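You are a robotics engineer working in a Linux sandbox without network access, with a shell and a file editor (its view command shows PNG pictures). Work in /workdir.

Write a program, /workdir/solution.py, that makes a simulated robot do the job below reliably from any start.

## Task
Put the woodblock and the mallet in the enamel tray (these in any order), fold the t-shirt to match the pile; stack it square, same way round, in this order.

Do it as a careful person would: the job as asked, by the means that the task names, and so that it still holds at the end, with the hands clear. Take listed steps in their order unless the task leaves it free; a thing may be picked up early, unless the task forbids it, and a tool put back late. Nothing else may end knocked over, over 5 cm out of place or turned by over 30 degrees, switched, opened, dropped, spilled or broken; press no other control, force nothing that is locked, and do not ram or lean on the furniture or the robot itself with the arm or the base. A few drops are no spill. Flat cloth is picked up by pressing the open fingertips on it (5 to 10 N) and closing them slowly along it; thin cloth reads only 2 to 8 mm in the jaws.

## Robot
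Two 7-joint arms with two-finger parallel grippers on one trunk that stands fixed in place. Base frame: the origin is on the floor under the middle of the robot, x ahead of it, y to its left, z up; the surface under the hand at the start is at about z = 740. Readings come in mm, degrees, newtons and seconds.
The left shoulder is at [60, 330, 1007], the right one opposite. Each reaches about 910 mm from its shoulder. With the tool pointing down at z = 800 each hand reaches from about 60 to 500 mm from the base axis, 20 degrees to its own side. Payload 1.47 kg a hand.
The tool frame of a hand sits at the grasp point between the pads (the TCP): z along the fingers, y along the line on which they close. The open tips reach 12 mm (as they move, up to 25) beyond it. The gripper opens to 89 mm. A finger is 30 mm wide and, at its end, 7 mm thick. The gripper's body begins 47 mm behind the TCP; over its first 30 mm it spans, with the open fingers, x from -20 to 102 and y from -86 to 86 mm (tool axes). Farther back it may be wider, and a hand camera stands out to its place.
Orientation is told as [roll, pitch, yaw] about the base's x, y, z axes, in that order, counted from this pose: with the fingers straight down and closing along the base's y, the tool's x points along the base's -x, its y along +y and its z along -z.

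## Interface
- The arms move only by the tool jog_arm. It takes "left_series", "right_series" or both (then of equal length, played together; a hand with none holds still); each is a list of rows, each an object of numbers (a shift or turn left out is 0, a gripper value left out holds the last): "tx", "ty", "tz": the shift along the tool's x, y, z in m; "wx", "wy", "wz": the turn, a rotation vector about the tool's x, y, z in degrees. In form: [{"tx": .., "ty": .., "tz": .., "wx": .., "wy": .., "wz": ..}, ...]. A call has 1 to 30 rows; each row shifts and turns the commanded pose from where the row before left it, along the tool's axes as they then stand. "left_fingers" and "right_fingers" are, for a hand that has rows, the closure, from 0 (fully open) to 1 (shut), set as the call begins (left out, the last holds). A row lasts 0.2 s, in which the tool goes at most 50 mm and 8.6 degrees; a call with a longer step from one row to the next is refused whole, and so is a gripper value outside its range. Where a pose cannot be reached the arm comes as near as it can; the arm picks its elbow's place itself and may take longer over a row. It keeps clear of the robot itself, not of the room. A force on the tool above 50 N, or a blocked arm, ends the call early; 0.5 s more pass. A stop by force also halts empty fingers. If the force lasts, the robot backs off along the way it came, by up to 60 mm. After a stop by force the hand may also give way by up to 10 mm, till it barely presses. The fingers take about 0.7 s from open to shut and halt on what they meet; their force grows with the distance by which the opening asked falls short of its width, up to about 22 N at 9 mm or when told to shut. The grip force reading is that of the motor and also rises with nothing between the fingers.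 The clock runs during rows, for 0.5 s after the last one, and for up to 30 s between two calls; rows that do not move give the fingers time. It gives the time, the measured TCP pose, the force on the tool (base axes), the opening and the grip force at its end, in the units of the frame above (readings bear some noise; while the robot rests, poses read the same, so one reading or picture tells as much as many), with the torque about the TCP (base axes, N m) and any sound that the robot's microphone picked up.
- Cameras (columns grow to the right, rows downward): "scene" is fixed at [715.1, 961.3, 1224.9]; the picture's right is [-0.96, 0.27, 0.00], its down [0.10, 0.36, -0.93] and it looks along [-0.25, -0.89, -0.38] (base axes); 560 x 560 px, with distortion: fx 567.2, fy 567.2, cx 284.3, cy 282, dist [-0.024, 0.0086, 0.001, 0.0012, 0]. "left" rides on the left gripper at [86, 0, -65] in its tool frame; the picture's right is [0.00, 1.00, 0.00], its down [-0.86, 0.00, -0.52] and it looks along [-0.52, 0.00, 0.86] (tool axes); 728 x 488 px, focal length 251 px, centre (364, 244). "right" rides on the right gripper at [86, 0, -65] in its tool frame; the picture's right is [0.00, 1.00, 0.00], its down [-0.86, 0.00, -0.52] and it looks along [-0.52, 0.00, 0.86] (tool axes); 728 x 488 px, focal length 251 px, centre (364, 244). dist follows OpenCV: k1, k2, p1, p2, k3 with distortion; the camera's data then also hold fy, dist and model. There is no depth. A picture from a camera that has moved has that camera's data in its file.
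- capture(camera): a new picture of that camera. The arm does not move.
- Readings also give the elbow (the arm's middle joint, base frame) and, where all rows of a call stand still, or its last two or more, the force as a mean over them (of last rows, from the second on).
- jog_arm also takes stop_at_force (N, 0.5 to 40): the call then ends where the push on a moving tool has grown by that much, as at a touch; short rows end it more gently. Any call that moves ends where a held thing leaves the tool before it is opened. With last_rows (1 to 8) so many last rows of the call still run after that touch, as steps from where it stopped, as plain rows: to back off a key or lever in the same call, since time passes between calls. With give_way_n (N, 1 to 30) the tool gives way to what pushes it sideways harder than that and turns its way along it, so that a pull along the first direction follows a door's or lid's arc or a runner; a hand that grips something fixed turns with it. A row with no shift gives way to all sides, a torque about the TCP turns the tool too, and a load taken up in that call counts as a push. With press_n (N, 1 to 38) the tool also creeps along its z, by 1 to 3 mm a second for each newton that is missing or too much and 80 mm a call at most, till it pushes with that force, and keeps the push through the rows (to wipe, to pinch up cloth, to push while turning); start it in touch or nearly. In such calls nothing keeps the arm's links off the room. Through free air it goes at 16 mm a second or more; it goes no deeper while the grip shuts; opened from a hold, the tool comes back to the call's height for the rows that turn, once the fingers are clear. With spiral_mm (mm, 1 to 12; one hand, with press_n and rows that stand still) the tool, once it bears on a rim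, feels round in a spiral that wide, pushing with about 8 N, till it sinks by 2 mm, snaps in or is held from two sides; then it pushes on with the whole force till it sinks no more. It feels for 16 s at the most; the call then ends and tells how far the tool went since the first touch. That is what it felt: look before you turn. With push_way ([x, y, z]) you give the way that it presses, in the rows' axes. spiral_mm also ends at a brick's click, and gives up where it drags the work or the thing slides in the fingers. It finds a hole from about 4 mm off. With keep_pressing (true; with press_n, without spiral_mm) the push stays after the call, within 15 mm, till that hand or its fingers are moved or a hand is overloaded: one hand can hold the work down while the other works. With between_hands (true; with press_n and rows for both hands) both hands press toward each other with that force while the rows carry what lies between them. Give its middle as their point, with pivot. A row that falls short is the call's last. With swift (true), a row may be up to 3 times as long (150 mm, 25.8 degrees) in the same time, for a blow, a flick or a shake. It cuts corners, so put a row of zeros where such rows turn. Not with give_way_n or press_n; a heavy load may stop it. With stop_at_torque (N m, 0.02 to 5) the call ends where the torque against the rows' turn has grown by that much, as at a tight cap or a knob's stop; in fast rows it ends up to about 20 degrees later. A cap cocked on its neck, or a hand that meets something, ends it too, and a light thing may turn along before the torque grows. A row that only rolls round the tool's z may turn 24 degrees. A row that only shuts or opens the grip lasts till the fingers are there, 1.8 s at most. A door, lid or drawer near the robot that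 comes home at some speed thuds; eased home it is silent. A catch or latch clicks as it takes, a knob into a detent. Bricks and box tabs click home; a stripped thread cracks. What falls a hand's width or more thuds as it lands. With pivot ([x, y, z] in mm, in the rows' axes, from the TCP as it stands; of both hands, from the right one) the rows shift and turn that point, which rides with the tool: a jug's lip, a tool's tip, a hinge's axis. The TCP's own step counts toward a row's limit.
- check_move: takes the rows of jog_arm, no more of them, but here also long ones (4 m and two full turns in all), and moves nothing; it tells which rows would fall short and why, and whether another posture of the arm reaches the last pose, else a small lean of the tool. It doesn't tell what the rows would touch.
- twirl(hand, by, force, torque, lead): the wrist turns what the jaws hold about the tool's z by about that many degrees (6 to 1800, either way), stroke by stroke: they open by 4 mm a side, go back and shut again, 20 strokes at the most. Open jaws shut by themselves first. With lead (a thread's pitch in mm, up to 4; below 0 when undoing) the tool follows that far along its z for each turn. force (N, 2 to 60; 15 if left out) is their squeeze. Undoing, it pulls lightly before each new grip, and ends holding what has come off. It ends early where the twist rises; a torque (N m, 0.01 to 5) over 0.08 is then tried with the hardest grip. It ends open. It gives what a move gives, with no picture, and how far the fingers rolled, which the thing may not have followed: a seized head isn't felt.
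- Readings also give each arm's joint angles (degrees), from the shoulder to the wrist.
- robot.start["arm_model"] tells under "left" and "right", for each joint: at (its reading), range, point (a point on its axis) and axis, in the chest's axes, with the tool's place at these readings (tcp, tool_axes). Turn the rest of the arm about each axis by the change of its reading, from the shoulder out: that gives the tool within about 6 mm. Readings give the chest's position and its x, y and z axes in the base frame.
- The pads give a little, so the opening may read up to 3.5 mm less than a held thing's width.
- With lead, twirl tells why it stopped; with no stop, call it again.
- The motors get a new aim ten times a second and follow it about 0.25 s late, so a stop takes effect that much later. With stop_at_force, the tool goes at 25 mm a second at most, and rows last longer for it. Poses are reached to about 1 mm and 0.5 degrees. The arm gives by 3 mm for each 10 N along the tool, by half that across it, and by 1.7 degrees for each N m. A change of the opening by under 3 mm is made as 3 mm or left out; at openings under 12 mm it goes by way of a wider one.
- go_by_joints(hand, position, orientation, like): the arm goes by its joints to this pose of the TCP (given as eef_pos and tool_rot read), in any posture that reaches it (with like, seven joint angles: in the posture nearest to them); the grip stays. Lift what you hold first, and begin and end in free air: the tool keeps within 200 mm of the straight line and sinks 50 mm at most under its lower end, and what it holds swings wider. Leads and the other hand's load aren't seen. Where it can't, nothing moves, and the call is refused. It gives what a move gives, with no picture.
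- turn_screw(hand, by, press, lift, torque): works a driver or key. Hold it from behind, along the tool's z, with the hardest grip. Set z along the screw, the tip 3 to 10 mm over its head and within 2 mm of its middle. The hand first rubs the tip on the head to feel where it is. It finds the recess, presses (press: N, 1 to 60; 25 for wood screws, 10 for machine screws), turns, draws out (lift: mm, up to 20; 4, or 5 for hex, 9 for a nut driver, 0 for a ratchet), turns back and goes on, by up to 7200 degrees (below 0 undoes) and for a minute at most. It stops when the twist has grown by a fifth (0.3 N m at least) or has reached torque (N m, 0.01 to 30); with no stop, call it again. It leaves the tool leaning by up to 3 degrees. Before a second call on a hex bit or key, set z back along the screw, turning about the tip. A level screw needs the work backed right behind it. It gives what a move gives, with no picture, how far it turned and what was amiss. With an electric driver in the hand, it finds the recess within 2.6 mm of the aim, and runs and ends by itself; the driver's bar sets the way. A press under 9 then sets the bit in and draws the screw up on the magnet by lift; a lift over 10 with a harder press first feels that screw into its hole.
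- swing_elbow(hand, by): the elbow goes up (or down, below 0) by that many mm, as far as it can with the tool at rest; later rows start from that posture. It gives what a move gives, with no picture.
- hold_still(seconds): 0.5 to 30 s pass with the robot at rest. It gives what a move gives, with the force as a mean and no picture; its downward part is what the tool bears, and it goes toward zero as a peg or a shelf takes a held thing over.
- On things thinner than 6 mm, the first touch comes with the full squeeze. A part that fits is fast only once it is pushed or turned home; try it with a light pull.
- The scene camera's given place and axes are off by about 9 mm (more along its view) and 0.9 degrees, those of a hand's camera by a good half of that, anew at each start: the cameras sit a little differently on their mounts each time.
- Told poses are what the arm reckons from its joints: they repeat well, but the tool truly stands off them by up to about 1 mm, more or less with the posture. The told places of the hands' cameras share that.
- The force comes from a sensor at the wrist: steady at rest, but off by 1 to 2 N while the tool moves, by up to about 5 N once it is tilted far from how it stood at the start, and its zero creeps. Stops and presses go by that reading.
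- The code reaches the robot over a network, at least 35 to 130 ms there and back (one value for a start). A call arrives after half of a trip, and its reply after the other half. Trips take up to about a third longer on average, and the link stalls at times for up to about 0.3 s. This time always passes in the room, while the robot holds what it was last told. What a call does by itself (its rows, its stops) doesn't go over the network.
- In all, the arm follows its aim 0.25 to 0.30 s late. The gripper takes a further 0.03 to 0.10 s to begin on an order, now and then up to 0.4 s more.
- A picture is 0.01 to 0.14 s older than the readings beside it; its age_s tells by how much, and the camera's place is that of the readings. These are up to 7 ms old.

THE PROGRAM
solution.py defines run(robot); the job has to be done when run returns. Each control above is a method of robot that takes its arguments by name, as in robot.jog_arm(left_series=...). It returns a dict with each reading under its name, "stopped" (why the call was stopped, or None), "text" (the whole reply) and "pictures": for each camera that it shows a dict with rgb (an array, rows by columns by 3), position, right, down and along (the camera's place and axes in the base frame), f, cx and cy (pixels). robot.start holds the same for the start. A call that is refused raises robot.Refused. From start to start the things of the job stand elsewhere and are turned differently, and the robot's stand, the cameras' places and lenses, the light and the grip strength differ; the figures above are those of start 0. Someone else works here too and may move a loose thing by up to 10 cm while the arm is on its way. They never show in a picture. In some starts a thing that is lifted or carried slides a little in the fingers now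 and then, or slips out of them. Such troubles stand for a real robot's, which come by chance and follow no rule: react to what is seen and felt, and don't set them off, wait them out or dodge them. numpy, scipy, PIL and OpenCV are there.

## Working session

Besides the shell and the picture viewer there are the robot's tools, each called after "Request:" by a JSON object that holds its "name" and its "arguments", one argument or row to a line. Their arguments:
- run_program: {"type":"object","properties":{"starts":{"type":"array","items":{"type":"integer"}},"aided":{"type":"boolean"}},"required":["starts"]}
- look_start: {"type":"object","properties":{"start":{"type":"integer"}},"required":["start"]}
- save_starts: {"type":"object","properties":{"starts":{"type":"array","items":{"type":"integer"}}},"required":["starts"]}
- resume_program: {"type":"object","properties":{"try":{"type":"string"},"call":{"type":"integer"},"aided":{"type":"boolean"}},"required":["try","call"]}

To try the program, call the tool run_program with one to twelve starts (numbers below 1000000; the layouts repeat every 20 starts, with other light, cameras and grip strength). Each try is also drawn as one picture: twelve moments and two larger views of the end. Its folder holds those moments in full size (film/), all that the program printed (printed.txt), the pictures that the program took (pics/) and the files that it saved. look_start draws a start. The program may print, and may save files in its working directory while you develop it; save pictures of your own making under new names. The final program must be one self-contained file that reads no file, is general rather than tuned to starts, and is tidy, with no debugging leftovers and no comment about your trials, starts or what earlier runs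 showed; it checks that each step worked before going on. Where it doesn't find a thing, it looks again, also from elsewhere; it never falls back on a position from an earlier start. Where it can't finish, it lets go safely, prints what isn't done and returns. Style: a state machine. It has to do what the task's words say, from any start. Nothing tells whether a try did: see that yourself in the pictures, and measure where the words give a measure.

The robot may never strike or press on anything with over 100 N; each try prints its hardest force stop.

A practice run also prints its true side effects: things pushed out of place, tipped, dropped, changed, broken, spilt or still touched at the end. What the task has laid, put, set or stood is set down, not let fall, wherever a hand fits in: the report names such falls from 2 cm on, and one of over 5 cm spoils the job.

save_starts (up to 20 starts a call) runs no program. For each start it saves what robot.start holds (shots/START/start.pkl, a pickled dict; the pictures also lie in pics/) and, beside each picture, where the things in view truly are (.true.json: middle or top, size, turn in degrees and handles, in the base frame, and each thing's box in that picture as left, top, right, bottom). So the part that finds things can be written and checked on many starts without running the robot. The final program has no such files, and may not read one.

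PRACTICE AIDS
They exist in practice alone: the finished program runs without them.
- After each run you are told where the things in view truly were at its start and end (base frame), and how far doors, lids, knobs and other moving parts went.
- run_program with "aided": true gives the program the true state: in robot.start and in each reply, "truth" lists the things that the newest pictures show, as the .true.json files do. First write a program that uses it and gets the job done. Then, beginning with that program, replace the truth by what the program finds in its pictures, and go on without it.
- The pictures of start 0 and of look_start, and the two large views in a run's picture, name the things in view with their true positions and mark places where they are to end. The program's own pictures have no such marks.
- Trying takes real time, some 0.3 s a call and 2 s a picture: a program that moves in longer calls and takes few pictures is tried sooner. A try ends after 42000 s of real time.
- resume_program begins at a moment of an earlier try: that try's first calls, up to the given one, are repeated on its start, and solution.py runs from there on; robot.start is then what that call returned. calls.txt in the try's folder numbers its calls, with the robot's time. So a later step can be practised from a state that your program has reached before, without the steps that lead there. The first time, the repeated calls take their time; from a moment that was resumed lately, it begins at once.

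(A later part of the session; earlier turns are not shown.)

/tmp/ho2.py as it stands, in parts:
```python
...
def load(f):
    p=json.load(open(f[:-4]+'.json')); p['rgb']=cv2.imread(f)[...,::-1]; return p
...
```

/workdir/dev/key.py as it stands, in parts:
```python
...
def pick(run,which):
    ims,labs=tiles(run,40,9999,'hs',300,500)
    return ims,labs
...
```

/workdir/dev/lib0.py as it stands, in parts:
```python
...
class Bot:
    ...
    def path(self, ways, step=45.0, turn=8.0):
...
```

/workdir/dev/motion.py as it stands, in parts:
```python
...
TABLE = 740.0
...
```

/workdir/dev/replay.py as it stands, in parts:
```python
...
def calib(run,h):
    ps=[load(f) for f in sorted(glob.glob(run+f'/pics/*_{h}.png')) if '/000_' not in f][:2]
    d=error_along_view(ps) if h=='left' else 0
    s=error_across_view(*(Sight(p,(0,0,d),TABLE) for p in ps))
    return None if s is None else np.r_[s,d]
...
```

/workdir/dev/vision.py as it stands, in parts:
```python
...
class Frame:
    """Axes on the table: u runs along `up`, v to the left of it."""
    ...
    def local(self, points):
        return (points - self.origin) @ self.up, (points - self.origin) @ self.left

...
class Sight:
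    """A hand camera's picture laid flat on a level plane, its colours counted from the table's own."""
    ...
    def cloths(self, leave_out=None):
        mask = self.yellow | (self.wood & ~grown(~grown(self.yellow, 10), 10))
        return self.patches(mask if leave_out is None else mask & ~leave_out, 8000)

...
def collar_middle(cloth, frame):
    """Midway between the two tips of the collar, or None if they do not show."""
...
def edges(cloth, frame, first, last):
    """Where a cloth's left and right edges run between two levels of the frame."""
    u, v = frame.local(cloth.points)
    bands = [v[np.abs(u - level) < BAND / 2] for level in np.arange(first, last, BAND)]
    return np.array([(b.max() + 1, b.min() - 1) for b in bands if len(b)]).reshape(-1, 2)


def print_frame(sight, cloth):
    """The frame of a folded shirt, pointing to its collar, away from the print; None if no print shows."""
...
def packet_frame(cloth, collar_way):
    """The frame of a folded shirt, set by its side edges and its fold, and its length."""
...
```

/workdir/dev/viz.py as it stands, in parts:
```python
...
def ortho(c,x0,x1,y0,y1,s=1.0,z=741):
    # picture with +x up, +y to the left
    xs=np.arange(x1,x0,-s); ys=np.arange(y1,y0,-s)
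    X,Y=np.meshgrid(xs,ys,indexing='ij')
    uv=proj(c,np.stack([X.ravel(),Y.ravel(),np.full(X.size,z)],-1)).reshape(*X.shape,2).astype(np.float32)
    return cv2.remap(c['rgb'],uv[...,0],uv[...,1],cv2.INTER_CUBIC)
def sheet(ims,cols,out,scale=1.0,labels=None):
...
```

```bash
cd /workdir; cat dev/replay.py dev/tl3.py dev/peek.py dev/fin.py dev/viz.py; ls runs | tail -15; ls runs/021_start187 runs/021_start187/pics; cat runs/021_start187/printed.txt
```

```text
"""replay.py ROUND: strip and packet measures from the saved pictures of final-file runs"""
import sys,glob; sys.path.insert(0,'/workdir/dev')
from viz import *
exec(open('/workdir/dev/motion.py').read()); exec(open('/workdir/dev/vision.py').read())
def calib(run,h):
    ps=[load(f) for f in sorted(glob.glob(run+f'/pics/*_{h}.png')) if '/000_' not in f][:2]
    d=error_along_view(ps) if h=='left' else 0
    s=error_across_view(*(Sight(p,(0,0,d),TABLE) for p in ps))
    return None if s is None else np.r_[s,d]
if __name__=='__main__':
  T=[];N=[]
  for run in sorted(glob.glob(f'/workdir/runs/{sys.argv[1]}_start*'),key=lambda r:int(r.split('start')[1])):
    e=calib(run,'left')
    if e is None: continue
    fs=[f for f in sorted(glob.glob(run+'/pics/*_left.png')) if '/000_' not in f][-6:]
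    out=[];strip=None;pk=[]
    for f in fs:
        S=Sight(load(f),e,TABLE+5); cs=[c for c in S.cloths() if c.whole and c.frame.origin[1]>-170]
        if not cs: continue
        c=max(cs,key=lambda c:c.area)
        if c.length>380: strip=(f,c); pk=[]
        else: pk.append(f)
    if not strip or not pk: continue
    c=strip[1]; F=c.frame
    if collar_middle(c,F) is None: F=Frame(F.origin,-F.up)
    u,v=F.local(c.points); h=u.min()
    E=edges(c,F,h+6,u.max()-30); mid=E[20:].mean()
    S=Sight(load(pk[-1]),e,TABLE+16); p=max([c for c in S.cloths() if c.whole and c.frame.origin[1]>-170],key=lambda c:c.area)
    G,L=packet_frame(p,print_frame(S,p).up); lv=L/2-68; l,r=np.median(edges(p,G,lv-20,lv+10),0)
    s=edges(c,F,h+15,h+70); hh=np.median(s[:,0]-s[:,1])/2; side=(l-r)/2
    print(run[-3:],np.round(e,1),'strip L',*np.round(E[[0,3,6,10,16,30,45,-4],0]-mid).astype(int),'R',*np.round(E[[0,3,6,10,16,30,45,-4],1]-mid).astype(int),f'| hem_half {hh:.0f} L {L:.0f} side {side:.0f} half {max(side-31,min(side-25,hh-18)):.0f} worst inset {2*(side-hh):.0f} turned {len(pk)-1}')
    o=G.origin; sp=300
    im=ortho(load(pk[-1]),o[0]-sp/2,o[0]+sp/2,o[1]-sp/2,o[1]+sp/2,sp/300,756)[:300,:300]; T.append(np.clip(im*(225/np.percentile(im,99)),0,255).astype(np.uint8)); N.append(run[-3:])
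  sheet(T,4,'/tmp/seq.png',labels=N)
"""tl3.py RUN first last x y span: left-hand pictures laid flat"""
import sys,glob; sys.path.insert(0,'/workdir/dev')
from viz import *
r=sys.argv[1]; a,b,x,y,sp=map(int,sys.argv[2:7]); T=[];L=[]
for f in [f for f in sorted(glob.glob(f'/workdir/runs/{r}/pics/*_left.png')) if '/000_' not in f][a:b]:
    im=ortho(load(f),x-sp/2,x+sp/2,y-sp/2,y+sp/2,sp/230,760)[:230,:230]; T.append(np.clip(im*(235/np.percentile(im,99)),0,255).astype(np.uint8)); L.append(f.split('/')[-1][:3])
sheet(T,6,'/tmp/seq.png',labels=L)
"""peek.py ROUNDS: step between the shoulders and the layers under them, on each side"""
import sys,glob; sys.path.insert(0,'/workdir/dev')
from replay import *
def steps(S,pick):
    p=pick([c for c in S.cloths() if c.whole]); G,L=packet_frame(p,print_frame(S,p).up); t=L/2
    sh=edges(p,G,t-40,t-27); lo=edges(p,G,t-125,t-75); fo=edges(p,G,-t+12,-t+36)
    sh=np.array([sh[:,0].max(),sh[:,1].min()]); lo=np.median(lo,0); fo=np.median(fo,0)
    return [lo[0]-sh[0],sh[1]-lo[1],sh[0]-sh[1],lo[0]-lo[1],fo[0]-fo[1],L]
A=[]
for R in sys.argv[1:]:
  for run in sorted(glob.glob(f'/workdir/runs/{R}_start*')):
    try:
        e=calib(run,'left'); pk=[]
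        for f in [f for f in sorted(glob.glob(run+'/pics/*_left.png')) if '/000_' not in f][::-1][:8]:
            d=load(f)
            if d['position'][2]<1120: continue
            S=Sight(d,e,TABLE+16); c=max([c for c in S.cloths() if c.frame.origin[1]>-170],key=lambda c:c.area)
            if c.length>330: break
            pk.insert(0,S)
        big=lambda cs:max([c for c in cs if c.frame.origin[1]>-170],key=lambda c:c.area)
        S=Sight(load(sorted(glob.glob(run+'/pics/*_right.png'))[-1]),calib(run,'right'),798)
        row=[int(R),int(run.split('start')[1]),len(pk)>1]+steps(pk[0],big)+steps(pk[-1],big)+steps(S,lambda cs:min(cs,key=lambda c:c.frame.origin[1]))
        A.append(row)
    except Exception as x: print(run[-12:],'skip',repr(x)[:40])
A=np.array(A,float); np.save('/tmp/peek.npy',A); np.set_printoptions(linewidth=200,suppress=True)
print('cols: stepL stepR shoulderW midW foldW L  x (folded, turned, stacked)')
for R in map(int,sys.argv[1:]):
  for t in (1,0):
    B=A[(A[:,0]==R)&(A[:,2]==t)][:,3:]
    if len(B): print(R,'turned' if t else 'direct',len(B),*[np.round(B[:,k:k+6].mean(0)).astype(int) for k in (0,6,12)],'sd',np.round(B[:,12:].std(0)).astype(int))
"""fin.py ROUND: final outline against the true pile, from the pictures alone -> /tmp/seq.png"""
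import sys,glob; sys.path.insert(0,'/workdir/dev')
from viz import *
from tags import pile
exec(open('/workdir/dev/motion.py').read()); exec(open('/workdir/dev/vision.py').read())
T=[];N=[]; size=int(sys.argv[2]) if len(sys.argv)>2 else 330
for run in sorted(glob.glob(f'/workdir/runs/{sys.argv[1]}_start*'),key=lambda r:int(r.split('start')[1])):
    r=run.split('/')[-1]; P=[f for f in sorted(glob.glob(run+'/pics/*_right.png')) if '/000_' not in f]
    e=np.r_[error_across_view(*(Sight(load(f),(0,0,0),TABLE) for f in P[:2])),0]; d=load(P[-1])
    S=Sight(d,e,800); c,a=pile(r); F=Frame(c,towards(a))
    C=min(S.cloths(),key=lambda k:np.linalg.norm(k.frame.origin-c)); u,v=F.local(C.points)
    E=np.array([(v[abs(u-k)<4].max(),v[abs(u-k)<4].min()) for k in (-90,-30,30,75)])
    print(r.split('start')[1],f'u {u.min():.0f} {u.max():.0f} v {v.min():.0f} {v.max():.0f} L',*np.round(E[:,0]).astype(int),'R',*np.round(E[:,1]).astype(int),f'size {C.length:.0f}x{C.width:.0f} fill {C.fill:.2f}',open(run+'/printed.txt').read().strip().split('\n'))
    sp=300; c0=c+e[0]*S.right+e[1]*across(S.right)
    im=np.ascontiguousarray(ortho(d,c0[0]-sp/2,c0[0]+sp/2,c0[1]-sp/2,c0[1]+sp/2,sp/size,800)[:size,:size])
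    im=np.clip(im*(215/np.percentile(im,99)),0,255).astype(np.uint8)
    Q=np.array([F.at(x*114.5,y*94.5)-c for x,y in((1,1),(1,-1),(-1,-1),(-1,1))]); cv2.polylines(im,[np.round(size/2-Q[:,::-1]*size/sp).astype(np.int32)],True,(0,90,160),1)
    T.append(im); N.append(r.split('start')[1])
sheet(T,4,'/tmp/seq.png',labels=N)
import json, numpy as np, cv2
def load(path):
    d=json.load(open(path.replace('.png','.json')))
    for k in ('position','right','down','along'): d[k]=np.array(d[k],float)
    d['rgb']=cv2.imread(path)[:,:,::-1].copy()
    return d
def proj(c,P):
    P=np.atleast_2d(np.asarray(P,float))-c['position']
    z=P@c['along']
    return np.stack([c['cx']+c['f']*(P@c['right'])/z,c['cy']+c['f']*(P@c['down'])/z],-1)
def ortho(c,x0,x1,y0,y1,s=1.0,z=741):
    # picture with +x up, +y to the left
    xs=np.arange(x1,x0,-s); ys=np.arange(y1,y0,-s)
    X,Y=np.meshgrid(xs,ys,indexing='ij')
    uv=proj(c,np.stack([X.ravel(),Y.ravel(),np.full(X.size,z)],-1)).reshape(*X.shape,2).astype(np.float32)
    return cv2.remap(c['rgb'],uv[...,0],uv[...,1],cv2.INTER_CUBIC)
def sheet(ims,cols,out,scale=1.0,labels=None):
    ims=[cv2.resize(i,None,fx=scale,fy=scale,interpolation=cv2.INTER_AREA) if scale!=1 else i.copy() for i in ims]
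    h=max(i.shape[0] for i in ims); w=max(i.shape[1] for i in ims)
    rows=(len(ims)+cols-1)//cols
    M=np.zeros((h*rows,w*cols,3),np.uint8)
    for k,i in enumerate(ims):
        i=np.ascontiguousarray(i)
        if labels: cv2.putText(i,str(labels[k]),(3,14),0,0.45,(0,255,255),1)
        M[(k//cols)*h:(k//cols)*h+i.shape[0],(k%cols)*w:(k%cols)*w+i.shape[1]]=i
    cv2.imwrite(out,M[:,:,::-1])
020_start172
020_start174
020_start180
021_start181
021_start182
021_start183
021_start184
021_start185
021_start186
021_start187
021_start188
021_start189
021_start190
021_start191
021_start192
runs/021_start187:
calls.txt
film
film.png
pics
printed.txt
solution.py

runs/021_start187/pics:
000_left.json
000_left.png
000_right.json
000_right.png
000_scene.json
000_scene.png
005_left.json
005_left.png
006_right.json
006_right.png
010_left.json
010_left.png
011_right.json
011_right.png
014_left.json
014_left.png
017_left.json
017_left.png
022_left.json
022_left.png
024_left.json
024_left.png
026_left.json
026_left.png
028_left.json
028_left.png
031_left.json
031_left.png
033_left.json
033_left.png
035_left.json
035_left.png
037_left.json
037_left.png
039_left.json
039_left.png
041_left.json
041_left.png
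050_left.json
050_left.png
053_left.json
053_left.png
058_left.json
058_left.png
060_left.json
060_left.png
062_left.json
062_left.png
064_left.json
064_left.png
067_left.json
067_left.png
069_left.json
069_left.png
071_left.json
071_left.png
073_left.json
073_left.png
082_left.json
082_left.png
086_right.json
086_right.png
089_left.json
089_left.png
099_right.json
099_right.png
108_left.json
108_left.png
126_left.json
126_left.png
138_left.json
138_left.png
149_left.json
149_left.png
162_left.json
162_left.png
177_left.json
177_left.png
185_left.json
185_left.png
189_right.json
189_right.png
206_right.json
206_right.png
not done: stack it square on the pile
```

```bash
cd /workdir; cat > dev/stages.py <<'E'
"""stages.py RUN [size]: the left camera's views of the shirt from the flat lay on, laid flat -> /tmp/seq.png"""
import sys,glob; sys.path.insert(0,'/workdir/dev')
from replay import *
size=int(sys.argv[2]) if len(sys.argv)>2 else 400
T=[];N=[]
for r in sys.argv[1].split(','):
  run=f'/workdir/runs/{r}'; e=calib(run,'left')
  fs=[f for f in sorted(glob.glob(run+'/pics/*_left.png')) if '/000_' not in f]
  keep=[]
  for f in fs[::-1]:
    d=load(f)
    if d['position'][2]<1120: break
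    S=Sight(d,e,TABLE+5); cs=[c for c in S.cloths() if c.frame.origin[1]>-170]
    if not cs: continue
    c=max(cs,key=lambda c:c.area); keep.insert(0,(f,d,c))
    if c.area>118000: break
  for f,d,c in keep:
    o=c.frame.origin; sp=560
    im=ortho(d,o[0]-sp/2,o[0]+sp/2,o[1]-sp/2,o[1]+sp/2,sp/size,745)[:size,:size]
    g=im.astype(np.float32); g=np.clip(g*(235/np.percentile(g,99)),0,255)
    T.append(g.astype(np.uint8)); N.append(r[-3:]+' '+f.split('/')[-1][:3])
sheet(T,4,'/tmp/seq.png',labels=N)
E
python3 dev/stages.py 021_start187 400
```

```text
(no output)
```

View /tmp/seq.png

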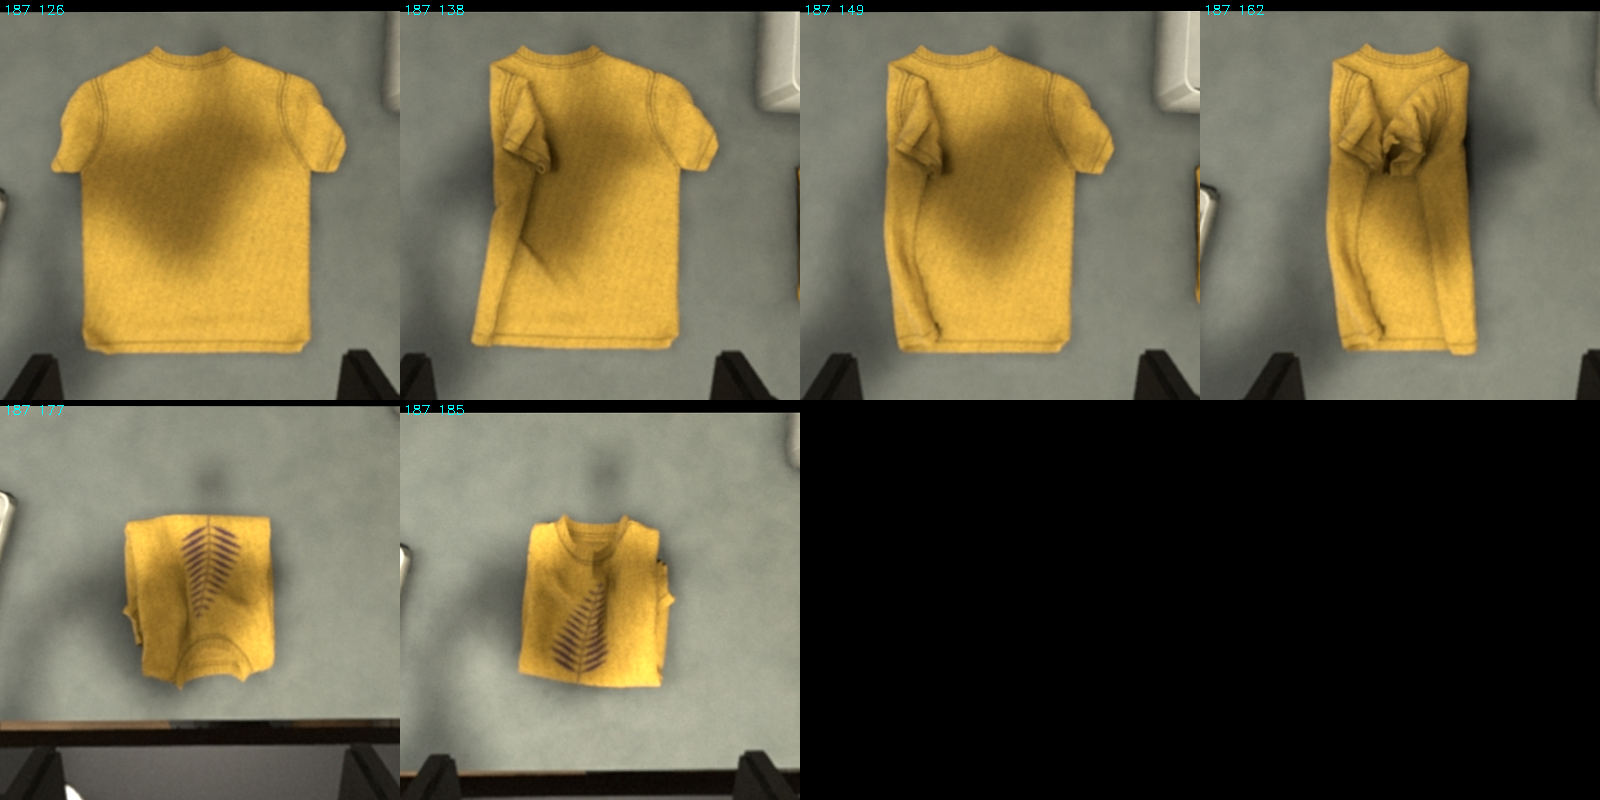

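```bash
cd /workdir; python3 dev/stages.py 021_start190,021_start182 400
```

```text
(no output)
```

View /tmp/seq.png

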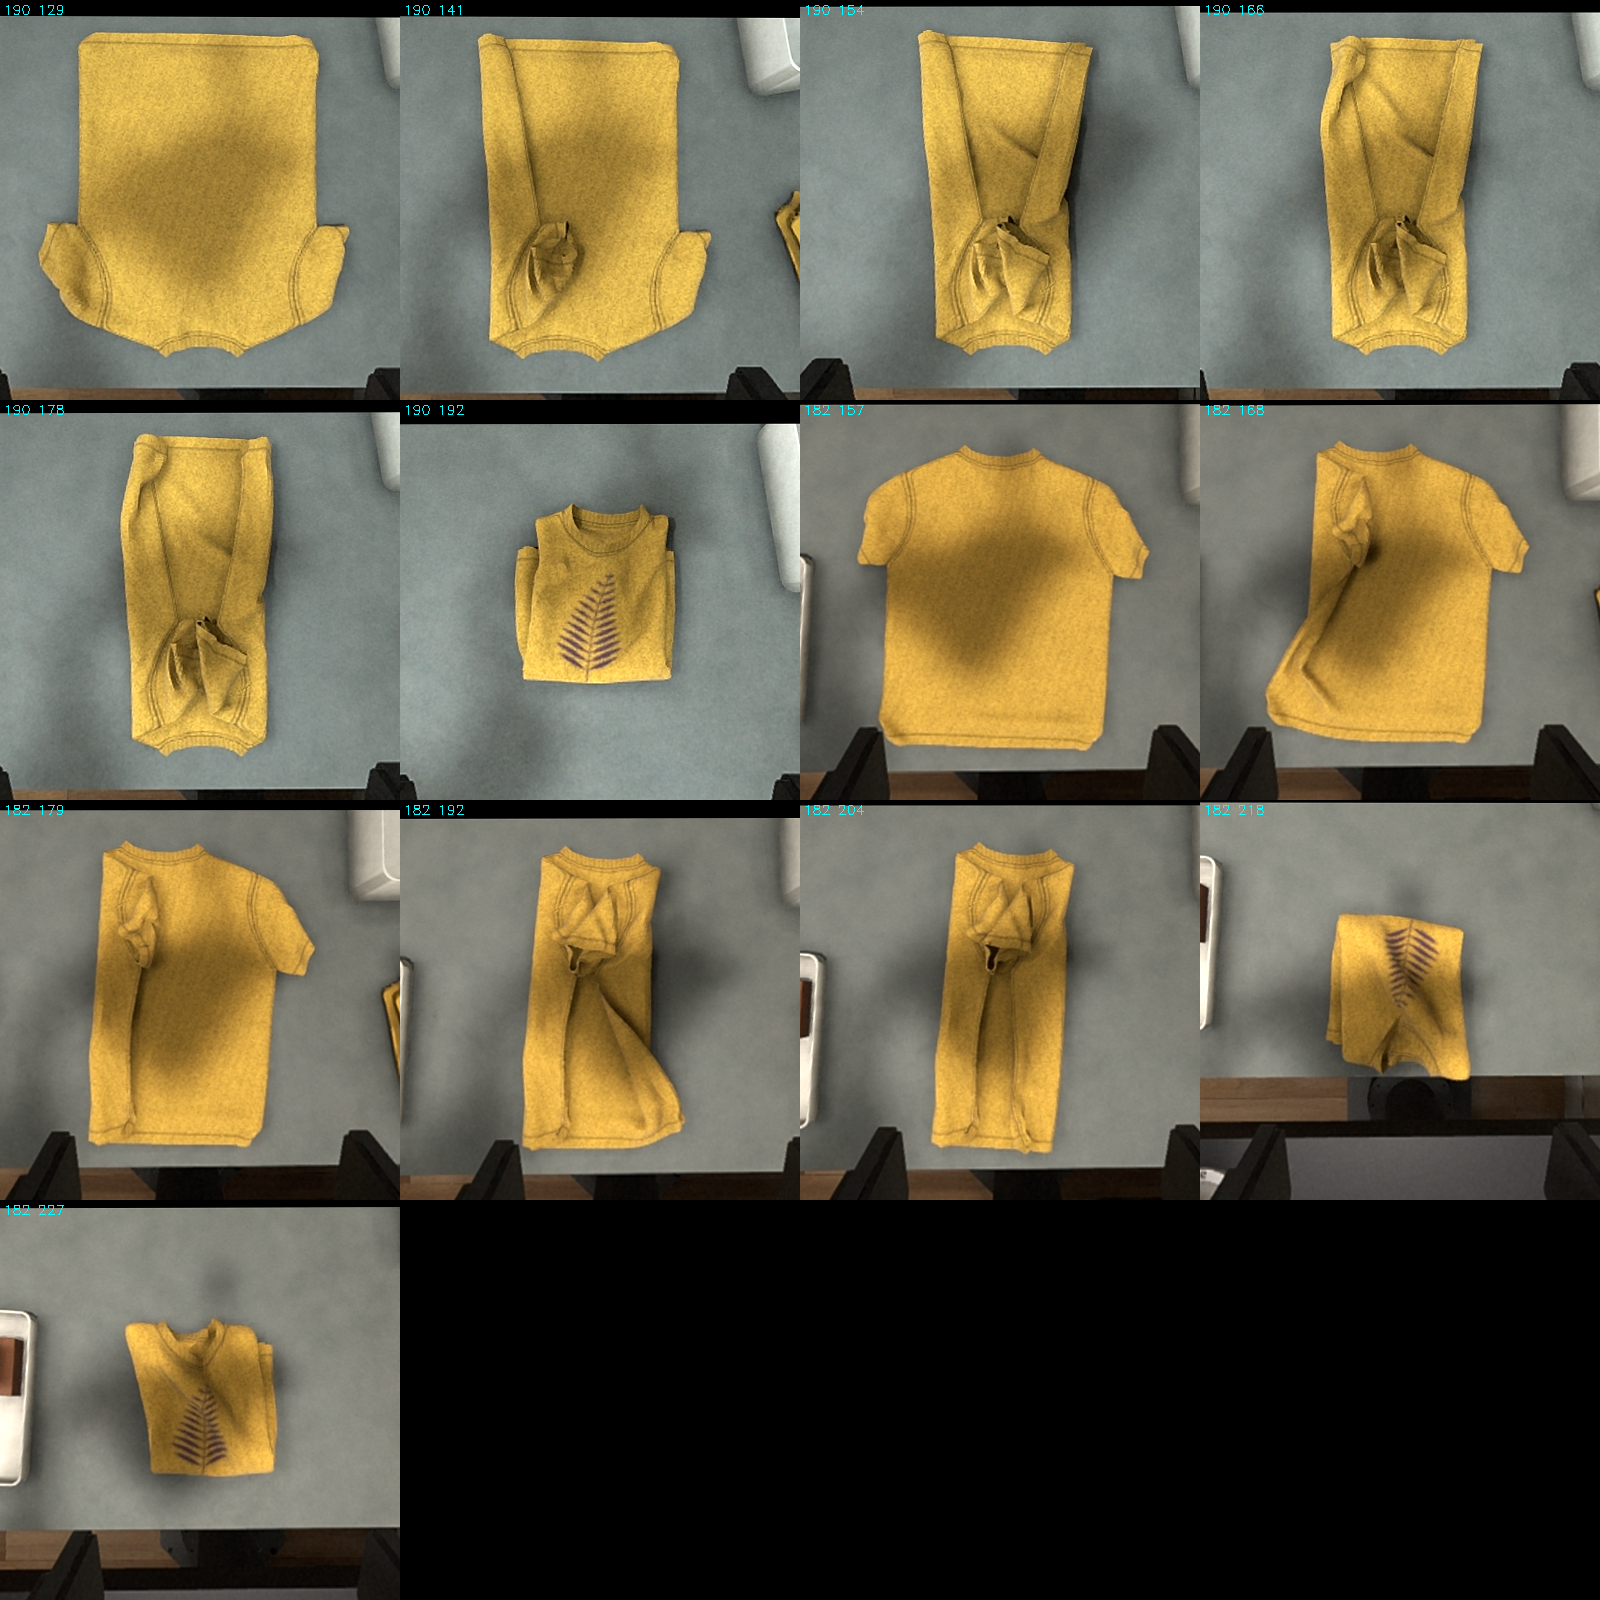

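```bash
cd /workdir; cat > dev/table.py <<'E'
"""table.py ROUNDS: per run, the folds made, strip widths, and the steps of the packet when folded and when stacked"""
import sys,glob,pickle,os; sys.path.insert(0,'/workdir/dev')
from replay import *
def steps(S,pick):
    p=pick([c for c in S.cloths() if c.whole]); G,L=packet_frame(p,print_frame(S,p).up); t=L/2
    sh=edges(p,G,t-40,t-27); lo=edges(p,G,-t+30,t-60)
    sh=np.array([sh[:,0].max(),sh[:,1].min()]); lo=np.array([lo[:,0].max(),lo[:,1].min()])
    return [lo[0]-sh[0],sh[1]-lo[1],max(lo[0],sh[0])-min(lo[1],sh[1]),L]
def one(run):
    e=calib(run,'left'); seq=[]
    for f in [f for f in sorted(glob.glob(run+'/pics/*_left.png')) if '/000_' not in f][::-1]:
        d=load(f)
        if d['position'][2]<1120: continue
        S=Sight(d,e,TABLE+5); c=max([c for c in S.cloths() if c.frame.origin[1]>-170],key=lambda c:c.area)
        seq.insert(0,(f,c))
        if c.area>118000: break
    strips=[x for x in seq if x[1].length>330]; pk=[x for x in seq if x[1].length<=330]
    c=strips[-1][1]; F=c.frame
    if collar_middle(c,F) is None: F=Frame(F.origin,-F.up)
    u,v=F.local(c.points); h=u.min(); E=edges(c,F,h+6,u.max()-30); W=E[:,0]-E[:,1]
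    big=lambda cs:max([c for c in cs if c.frame.origin[1]>-170],key=lambda c:c.area)
    S=Sight(load(sorted(glob.glob(run+'/pics/*_right.png'))[-1]),calib(run,'right'),798)
    return dict(run=run[-12:],turned=len(pk)>1,n=len(strips)-1,W=W,E=E,x=c.rim[:,0].min(),
      a=steps(Sight(load(pk[0][0]),e,TABLE+16),big),b=steps(Sight(load(pk[-1][0]),e,TABLE+16),big),c=steps(S,lambda cs:min(cs,key=lambda c:c.frame.origin[1])))
if __name__=='__main__':
  from multiprocessing import Pool
  def safe(run):
    try: return one(run)
    except Exception as x: return None
  runs=[r for R in sys.argv[1:] for r in sorted(glob.glob(f'/workdir/runs/{R}_start*'))]
  A=[a for a in map(safe,runs) if a]; pickle.dump(A,open('/tmp/table.pkl','wb'))
  I=lambda x:' '.join(f'{k:4.0f}' for k in x)
  for a in A: print(a['run'].replace('start',''),'T' if a['turned'] else 'D',a['n'],'W',I([a['W'][2],a['W'][:22].max(),a['W'][22:34].mean(),a['W'][34:48].mean(),a['W'][-6:].max()]),'| fold',I(a['a']),'| stack',I(a['c']))
E
python3 dev/table.py 013 014 017 020 021
```

```text
013_120 T 4 W  174  188  188  187  184 | fold    7    8  191  235 | stack    4    9  197  238
013_121 T 4 W  178  192  189  184  176 | fold    7   20  192  236 | stack    3   19  194  220
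013_122 T 4 W  171  185  187  187  182 | fold    7   13  190  229 | stack    1   12  193  224
013_123 T 4 W  170  186  187  186  176 | fold    7   25  194  232 | stack    1   18  196  230
013_124 D 4 W  188  198  195  187  184 | fold   17    5  196  234 | stack    4   13  195  230
013_125 D 4 W  182  192  190  184  180 | fold   13    5  189  239 | stack   10   10  197  239
013_126 T 3 W  190  196  192  186  178 | fold   14   18  196  231 | stack   12   10  204  237
013_127 T 4 W  168  188  189  195  178 | fold   10   23  205  232 | stack    2   18  208  230
013_128 D 4 W  184  194  193  184  178 | fold   16   12  193  235 | stack   10   11  195  234
013_129 T 4 W  200  204  198  191  186 | fold   11   15  203  235 | stack    3   18  207  240
013_130 D 4 W  176  188  189  186  182 | fold    6    6  189  229 | stack    7   18  200  232
013_131 T 4 W  168  186  187  189  186 | fold    4   12  190  228 | stack    1   13  199  236
014_132 T 4 W  162  180  183  183  186 | fold   -2    8  195  226 | stack    1    1  204  234
014_133 T 3 W  186  196  196  193  186 | fold    8   15  196  241 | stack    3   10  204  240
014_134 T 3 W  184  192  194  193  196 | fold    1   12  201  224 | stack    3    8  202  224
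014_135 D 4 W  198  204  199  191  188 | fold   11   14  204  240 | stack    5   13  204  235
014_136 T 5 W  169  193  193  189  187 | fold    4   17  197  242 | stack    2   16  212  254
014_137 T 4 W  194  208  205  196  186 | fold   16   20  206  234 | stack    0   15  206  233
014_138 D 4 W  176  190  192  188  186 | fold   10    8  193  240 | stack    6   13  199  229
014_139 T 4 W  182  190  190  189  186 | fold    3   20  195  233 | stack    0   21  203  230
014_140 T 3 W  190  200  198  191  182 | fold   11   17  200  238 | stack    3   17  203  237
014_141 T 4 W  177  199  197  192  189 | fold   13   11  200  243 | stack   11   17  209  243
014_143 T 4 W  172  186  189  191  190 | fold    4   15  196  238 | stack    2   13  201  233
014_146 T 4 W  164  198  200  197  190 | fold   13   15  204  233 | stack    7   13  214  227
017_150 D 4 W  168  194  196  189  182 | fold   17   13  200  242 | stack    9   20  207  240
017_151 T 4 W  170  188  190  191  184 | fold    8   21  203  228 | stack    7   13  207  235
017_152 T 4 W  158  180  184  187  182 | fold    8   11  194  237 | stack   20   12  206  240
017_153 T 4 W  168  183  185  194  173 | fold   14   20  196  227 | stack    6   16  195  222
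017_155 D 4 W  180  194  196  193  190 | fold    9    7  195  233 | stack    6   11  197  224
017_156 T 3 W  194  202  200  194  188 | fold   -1   14  204  228 | stack    0   15  207  229
017_157 T 5 W  170  186  187  185  172 | fold   17    5  185  245 | stack   14    5  194  241
017_158 D 4 W  172  188  188  190  194 | fold    1    5  190  230 | stack    1   10  199  231
017_159 T 5 W  173  193  192  188  183 | fold   11    8  194  238 | stack    3   11  196  235
017_160 T 4 W  162  182  186  189  188 | fold    7   16  191  234 | stack    3   16  198  234
017_164 D 4 W  168  196  196  190  190 | fold   11    9  199  243 | stack    5   15  196  224
020_161 T 5 W  180  198  200  194  184 | fold    7    9  196  210 | stack    2   13  197  221
020_162 T 4 W  158  186  187  183  148 | fold    3    7  188  217 | stack    1   10  199  214
020_163 T 3 W  198  206  210  204  198 | fold   -2   15  211  222 | stack   -5   16  225  222
020_165 D 5 W  192  204  196  181  184 | fold   11   17  210  226 | stack    9   23  210  226
020_166 T 4 W  180  190  190  195  176 | fold   14    8  200  230 | stack    6    8  208  233
020_167 T 4 W  181  197  197  193  183 | fold    1    9  195  209 | stack    2   16  195  224
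020_168 D 4 W  174  188  189  190  186 | fold    2    8  187  229 | stack    2    6  193  225
020_169 T 4 W  158  180  185  189  182 | fold   12   15  196  226 | stack    6   12  192  212
020_170 D 4 W  172  180  183  189  188 | fold    7   10  190  228 | stack   -1   11  195  224
020_172 T 4 W  174  188  190  192  190 | fold    5   14  195  238 | stack   -2   17  201  233
020_174 T 3 W  192  196  192  189  184 | fold    6   13  194  235 | stack    2   13  198  225
020_180 T 4 W  164  180  183  185  184 | fold    7   12  189  223 | stack    1   11  204  238
021_181 T 4 W  169  189  188  189  181 | fold    5   17  194  238 | stack    2   16  198  232
021_182 T 4 W  174  181  178  174  169 | fold   -9   13  205  225 | stack   -1    8  208  219
021_183 T 4 W  164  182  188  190  184 | fold    4    5  190  225 | stack    2    3  185  218
021_184 D 4 W  173  195  193  186  185 | fold    8   11  201  230 | stack   -0   12  205  239
021_185 D 4 W  168  186  189  188  186 | fold   15    1  188  234 | stack    5    2  194  235
021_186 T 4 W  182  190  189  188  184 | fold   11   14  193  232 | stack    3   12  199  230
021_187 T 3 W  190  200  201  198  196 | fold    3   21  207  237 | stack    1   28  233  242
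021_188 D 4 W  171  196  196  189  185 | fold   15    7  198  235 | stack    4    9  205  235
021_189 T 5 W  172  188  189  188  184 | fold   25   -6  192  232 | stack    4    3  192  229
021_190 D 4 W  182  206  197  185  182 | fold   29    6  210  236 | stack   22    7  215  231
021_191 T 4 W  174  188  189  193  176 | fold    7   19  198  232 | stack    3   13  200  225
021_192 T 4 W  191  201  197  189  181 | fold    7   16  198  234 | stack    3   11  203  232
```

```bash
cd /workdir; cat dev/motion.py
```

```text
from collections import namedtuple

import cv2
import numpy as np
from scipy.spatial.transform import Rotation

HANDS = ("left", "right")
SIDE = {"left": 1.0, "right": -1.0}
SHOULDER = {hand: np.array([60.0, 330.0 * SIDE[hand], 1007.0]) for hand in HANDS}
CAMERA = np.array([86.0, 0.0, -65.0])
TABLE = 740.0
TIP = 25.0
GIVE = 0.45
WRIST_REACH = (200.0, 618.0)
DOWN = np.diag([-1.0, 1.0, -1.0])


def unit(v):
    return np.asarray(v, float) / max(np.linalg.norm(v), 1e-9)


def heading(v):
    return float(np.degrees(np.arctan2(v[1], v[0])))


def towards(angle):
    return np.array([np.cos(np.radians(angle)), np.sin(np.radians(angle))])


def across(v):
    return np.array([-v[1], v[0]], float)


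def near_angle(angle, to, period=360.0):
    return to + (angle - to + period / 2) % period - period / 2


def turned_by(axis, angle):
    return cv2.Rodrigues(unit(axis) * np.radians(angle))[0]


def pose(xy, z, yaw, lean=(0.0, 0.0)):
    """Place of the shut fingertips, turn about the vertical, and the way the fingers lean (degrees)."""
    return np.array([xy[0], xy[1], z, yaw, lean[0], lean[1]], float)


def shifted(p, xy=(0.0, 0.0), z=0.0):
    return p + np.array([xy[0], xy[1], z, 0, 0, 0])


def tool_frame(p):
    axes = turned_by((p[5], -p[4], 0), np.hypot(p[4], p[5])) @ turned_by((0, 0, 1), p[3]) @ DOWN
    return p[:3] - TIP * axes[:, 2], axes


def wrist_distance(hand, p):
    down = tool_frame(p)[1][:, 2]
    flange = p[:3] - 272 * down - SHOULDER[hand]
    forearm = unit(flange) + (0, 0, -0.5)
    return np.linalg.norm(flange - 76 * unit(forearm - down * (down @ forearm)))


def within_reach(hand, p, level=False):
    """The pose with its fingers leaning as much as the arm needs to get there; with `level`, both alike."""
    way = unit(p[:2] - SHOULDER[hand][:2])
    if level and abs(way @ towards(p[3])) > 0.4:
        way = towards(p[3]) * np.sign(way @ towards(p[3]))
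    for _ in range(60):
        lean, distance = p[4:] @ way, wrist_distance(hand, p)
        if distance > WRIST_REACH[1] + max(0, lean - 30) and lean < 52:
            p = pose(p, p[2], p[3], p[4:] + way)
        elif distance < WRIST_REACH[0] and lean > -25:
            p = pose(p, p[2], p[3], p[4:] - way)
        else:
            break
    return p


def overhang(p, width):
    """How far the lowest corner of fingers this far open lies under the place of the pose."""
    tilt = np.abs(tool_frame(p)[1][2])
    drawn_back = 55 - np.sqrt(55 ** 2 - max(0, width / 2 - 8) ** 2)
    return tilt[0] * 15 + tilt[1] * (width / 2 + 5) - tilt[2] * drawn_back


def viewing(eye, yaw):
    """The pose that puts a hand's camera at `eye`, looking nearly straight down."""
    p = pose((0, 0), 0, yaw, -17 * towards(yaw))
    place, axes = tool_frame(p)
    p[:3] = np.asarray(eye) - place - axes @ CAMERA
    return p


def pair(middle, half, z, yaw, lean=(0.0, 0.0), angle=90.0):
    """Mirrored poses on a line at `angle`; `lean` tilts the left and the right wrist outward."""
    way = towards(angle)
    return {h: pose(middle + SIDE[h] * half * way, z, angle - 90 + SIDE[h] * yaw, -SIDE[h] * tilt * way)
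            for h, tilt in zip(HANDS, lean)}


def chain(stops):
    stops = list(stops)
    return {h: [stop[h] for stop in stops] for h in stops[0]}


class Linkage:
    """The joints of one arm, to foresee which posture keeps it within its limits and off the wall."""

    def __init__(self, hand, model):
        self.hand = hand
        self.at, self.points, self.hinges, self.tcp = (np.array(model[k], float) for k in ("at", "point", "axis", "tcp"))
        self.axes, self.range = np.array(model["tool_axes"]).T, np.array(model["range"]).T

    def placed(self, joints):
        """The tool's place and axes, and the joints' places and axes."""
        turn, shift, points, hinges = np.eye(3), np.array([0.0, 0.0, SHOULDER[self.hand][2]]), [], []
        for point, hinge, angle in zip(self.points, self.hinges, joints - self.at):
            points.append(turn @ point + shift)
            hinges.append(turn @ hinge)
            step = turned_by(hinges[-1], angle)
            turn, shift = step @ turn, step @ (shift - points[-1]) + points[-1]
        return turn @ self.tcp + shift, turn @ self.axes, np.array(points), np.array(hinges)

    def moved(self, joints, p, rounds=1, free=1.0):
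        """The joint angles that bring the tool to a pose with the least change of the free ones."""
        place, axes = tool_frame(p)
        for _ in range(rounds):
            tcp, tool_axes, points, hinges = self.placed(joints)
            rates = np.vstack([np.cross(hinges, tcp - points).T / 1000, hinges.T]) * free
            miss = np.r_[(place - tcp) / 1000, cv2.Rodrigues(axes @ tool_axes.T)[0].ravel()]
            change = np.degrees(rates.T @ np.linalg.solve(rates @ rates.T + 1e-5 * np.eye(6), miss))
            joints = joints + change / max(1, np.abs(change).max() / 25)
        return joints

    def strain(self, joints, wall):
        points, hinges = self.placed(joints)[2:]
        forearm = points[3] + 90 * SIDE[self.hand] * np.sign(self.hinges[3][1]) * hinges[3]
        spare = np.minimum(joints - self.range[0], self.range[1] - joints).min()
        return max(0, wall + 110 - forearm[1]) + 3 * max(0, 12 - spare)

    def posture(self, now, path, wall):
        """The best joint angles at the start of a path, coming from those of `now`."""
        place, axes = tool_frame(path[0])
        bearing = heading(place[:2] - 200 * axes[:2, 2] - SHOULDER[self.hand][:2])
        roll = SIDE[self.hand] * (path[0][3] - bearing) - 180
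        best = (np.inf, None)
        for twist in (0, 15, -15, 30, -30, 45, -45, 65, -65):
            if best[0] < abs(twist) / 5:
                break
            guess = np.array([-SIDE[self.hand] * bearing - twist, 10, twist, 110, 0, 80, roll])
            ways = [self.moved(guess, path[0], 12, np.arange(7) != 2)]
            for p in path[1:]:
                ways.append(self.moved(ways[-1], p))
            ways += [now + share * (ways[0] - now) for share in (0.3, 0.5, 0.7)]
            miss = np.linalg.norm(self.placed(ways[0])[0] - place)
            best = min(best, (max(self.strain(q, wall) for q in ways) + abs(twist) / 5 + miss, ways[0]), key=lambda b: b[0])
        return best[1]


class Arms:
    """Moves the hands through poses given in the base frame."""

    def __init__(self, robot):
        self.robot = robot
        self.last = robot.start
        self.linkage = {h: Linkage(h, robot.start["arm_model"][h]) for h in HANDS}
        self.wall = -515.0
        self.aim = {h: self.measured(h, 0.0) for h in HANDS}

    def measured(self, hand, yaw_near=None):
        axes = Rotation.from_euler("xyz", self.last[hand + "_tool_rot"], degrees=True).as_matrix() @ DOWN
        z = axes[:, 2]
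        tilt = np.degrees(np.arccos(np.clip(-z[2], -1, 1)))
        upright = turned_by((-z[1], z[0], 0), tilt) @ axes
        yaw = near_angle(heading(-upright[:2, 0]), self.aim[hand][3] if yaw_near is None else yaw_near)
        tip = np.array(self.last[hand + "_eef_pos"]) + TIP * z
        return pose(tip, tip[2], yaw, unit(z[:2]) * tilt)

    def force(self, hand):
        return np.array(self.last[hand + "_wrist_force"], float)

    def width(self, hand):
        return self.last[hand + "_grip_width"]

    def raised(self, hand, by):
        return shifted(self.aim[hand], z=by)

    def arrived(self, hand, goal, crept=False):
        """Notes where a call has left the hand; true if that is at its goal."""
        stopped = bool(self.last["stopped"])
        seen = self.measured(hand, self.aim[hand][3] if stopped else goal[3])
        seen[:3] -= GIVE * self.force(hand)
        load = np.linalg.norm(self.force(hand))
        short = np.linalg.norm(seen[:3] - goal[:3]) > 6 + 0.8 * load or np.abs(seen[3:] - goal[3:]).max() > 4 + 0.3 * load
        self.aim[hand] = seen if stopped or short or crept else goal
        if short or stopped: log("   SHORT" if not stopped else "   STOP", hand, np.round(goal).astype(int), np.round(seen).astype(int), str(self.last["stopped"] or self.last["text"])[:90].replace("\n", " "))  #DEV
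        return not stopped and (crept or not short)

    @staticmethod
    def steps(at, ways, step):
        """Cuts the ways into rows that the robot accepts; all hands pass their waypoints together."""
        out = {h: [] for h in ways}
        for stops in zip(*ways.values()):
            to = {h: within_reach(h, p) for h, p in zip(ways, stops)}
            count = 1
            for h in ways:
                d = to[h] - at[h]
                shift = np.linalg.norm(d[:3]) + TIP * np.radians(np.linalg.norm(d[4:]))
                count = max(count, int(np.ceil(shift / step)), int(np.ceil(np.linalg.norm(d[3:]) / 7.4)))
            for h in ways:
                out[h] += [at[h] + (to[h] - at[h]) * i / count for i in range(1, count + 1)]
            at = to
        return out

    def rows(self, hand, poses):
        place, axes = tool_frame(self.aim[hand])
        out = []
        for p in poses:
            to, to_axes = tool_frame(p)
            shift = axes.T @ (to - place) / 1000
            spin = Rotation.from_matrix(axes.T @ to_axes).as_rotvec(degrees=True)
            out.append(dict(zip(("tx", "ty", "tz", "wx", "wy", "wz"), map(float, (*shift, *spin)))))
            place, axes = to, to_axes
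        return out

    def go(self, ways, widths=None, step=48.0, **options):
        """Follows the waypoints of one or both hands. True if nothing stopped them and all arrived."""
        path = self.steps(self.aim, {h: np.atleast_2d(w) for h, w in ways.items()}, step)
        for first in range(0, max(map(len, path.values())), 30):
            part = {h: p[first:first + 30] for h, p in path.items()}
            call = {h + "_series": self.rows(h, p) for h, p in part.items()}
            call.update({h + "_fingers": float(np.clip(1 - w / 89, 0, 1)) for h, w in (widths or {}).items()})
            self.last = self.robot.jog_arm(**call, **options)
            if not all([self.arrived(h, p[-1], "press_n" in options) for h, p in part.items()]):
                return False
        return True

    def fingers(self, widths):
        return self.go({h: self.aim[h] for h in widths}, widths)

    def travel(self, hand, p, then=()):
        """Takes a hand through free air to a new pose, in a posture that suits the way it `then` goes."""
        p = within_reach(hand, p)
        if np.abs(p - self.aim[hand]).max() < 1:
            return True
        place, axes = tool_frame(p)
        turn = Rotation.from_matrix(axes @ DOWN).as_euler("xyz", degrees=True)
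        path = [p] + self.steps({hand: p}, {hand: then}, 48)[hand]
        joints = self.linkage[hand].posture(np.array(self.last[hand + "_joint angles"]), path, self.wall)
        try:
            self.last = self.robot.go_by_joints(hand=hand, position=place.tolist(), orientation=turn.tolist(),
                                                like=joints.tolist())
            log("      like", hand, np.round(joints).astype(int).tolist(), "off", np.round(self.last[hand + "_joint angles"] - joints).astype(int).tolist()) if np.abs(self.last[hand + "_joint angles"] - joints).max() > 4 else 0  #DEV
        except self.robot.Refused as refusal:
            log("   REFUSED", hand, np.round(self.aim[hand]).astype(int), np.round(p).astype(int), refusal)  #DEV
            return self.go({hand: p})
        return self.arrived(hand, p)
```

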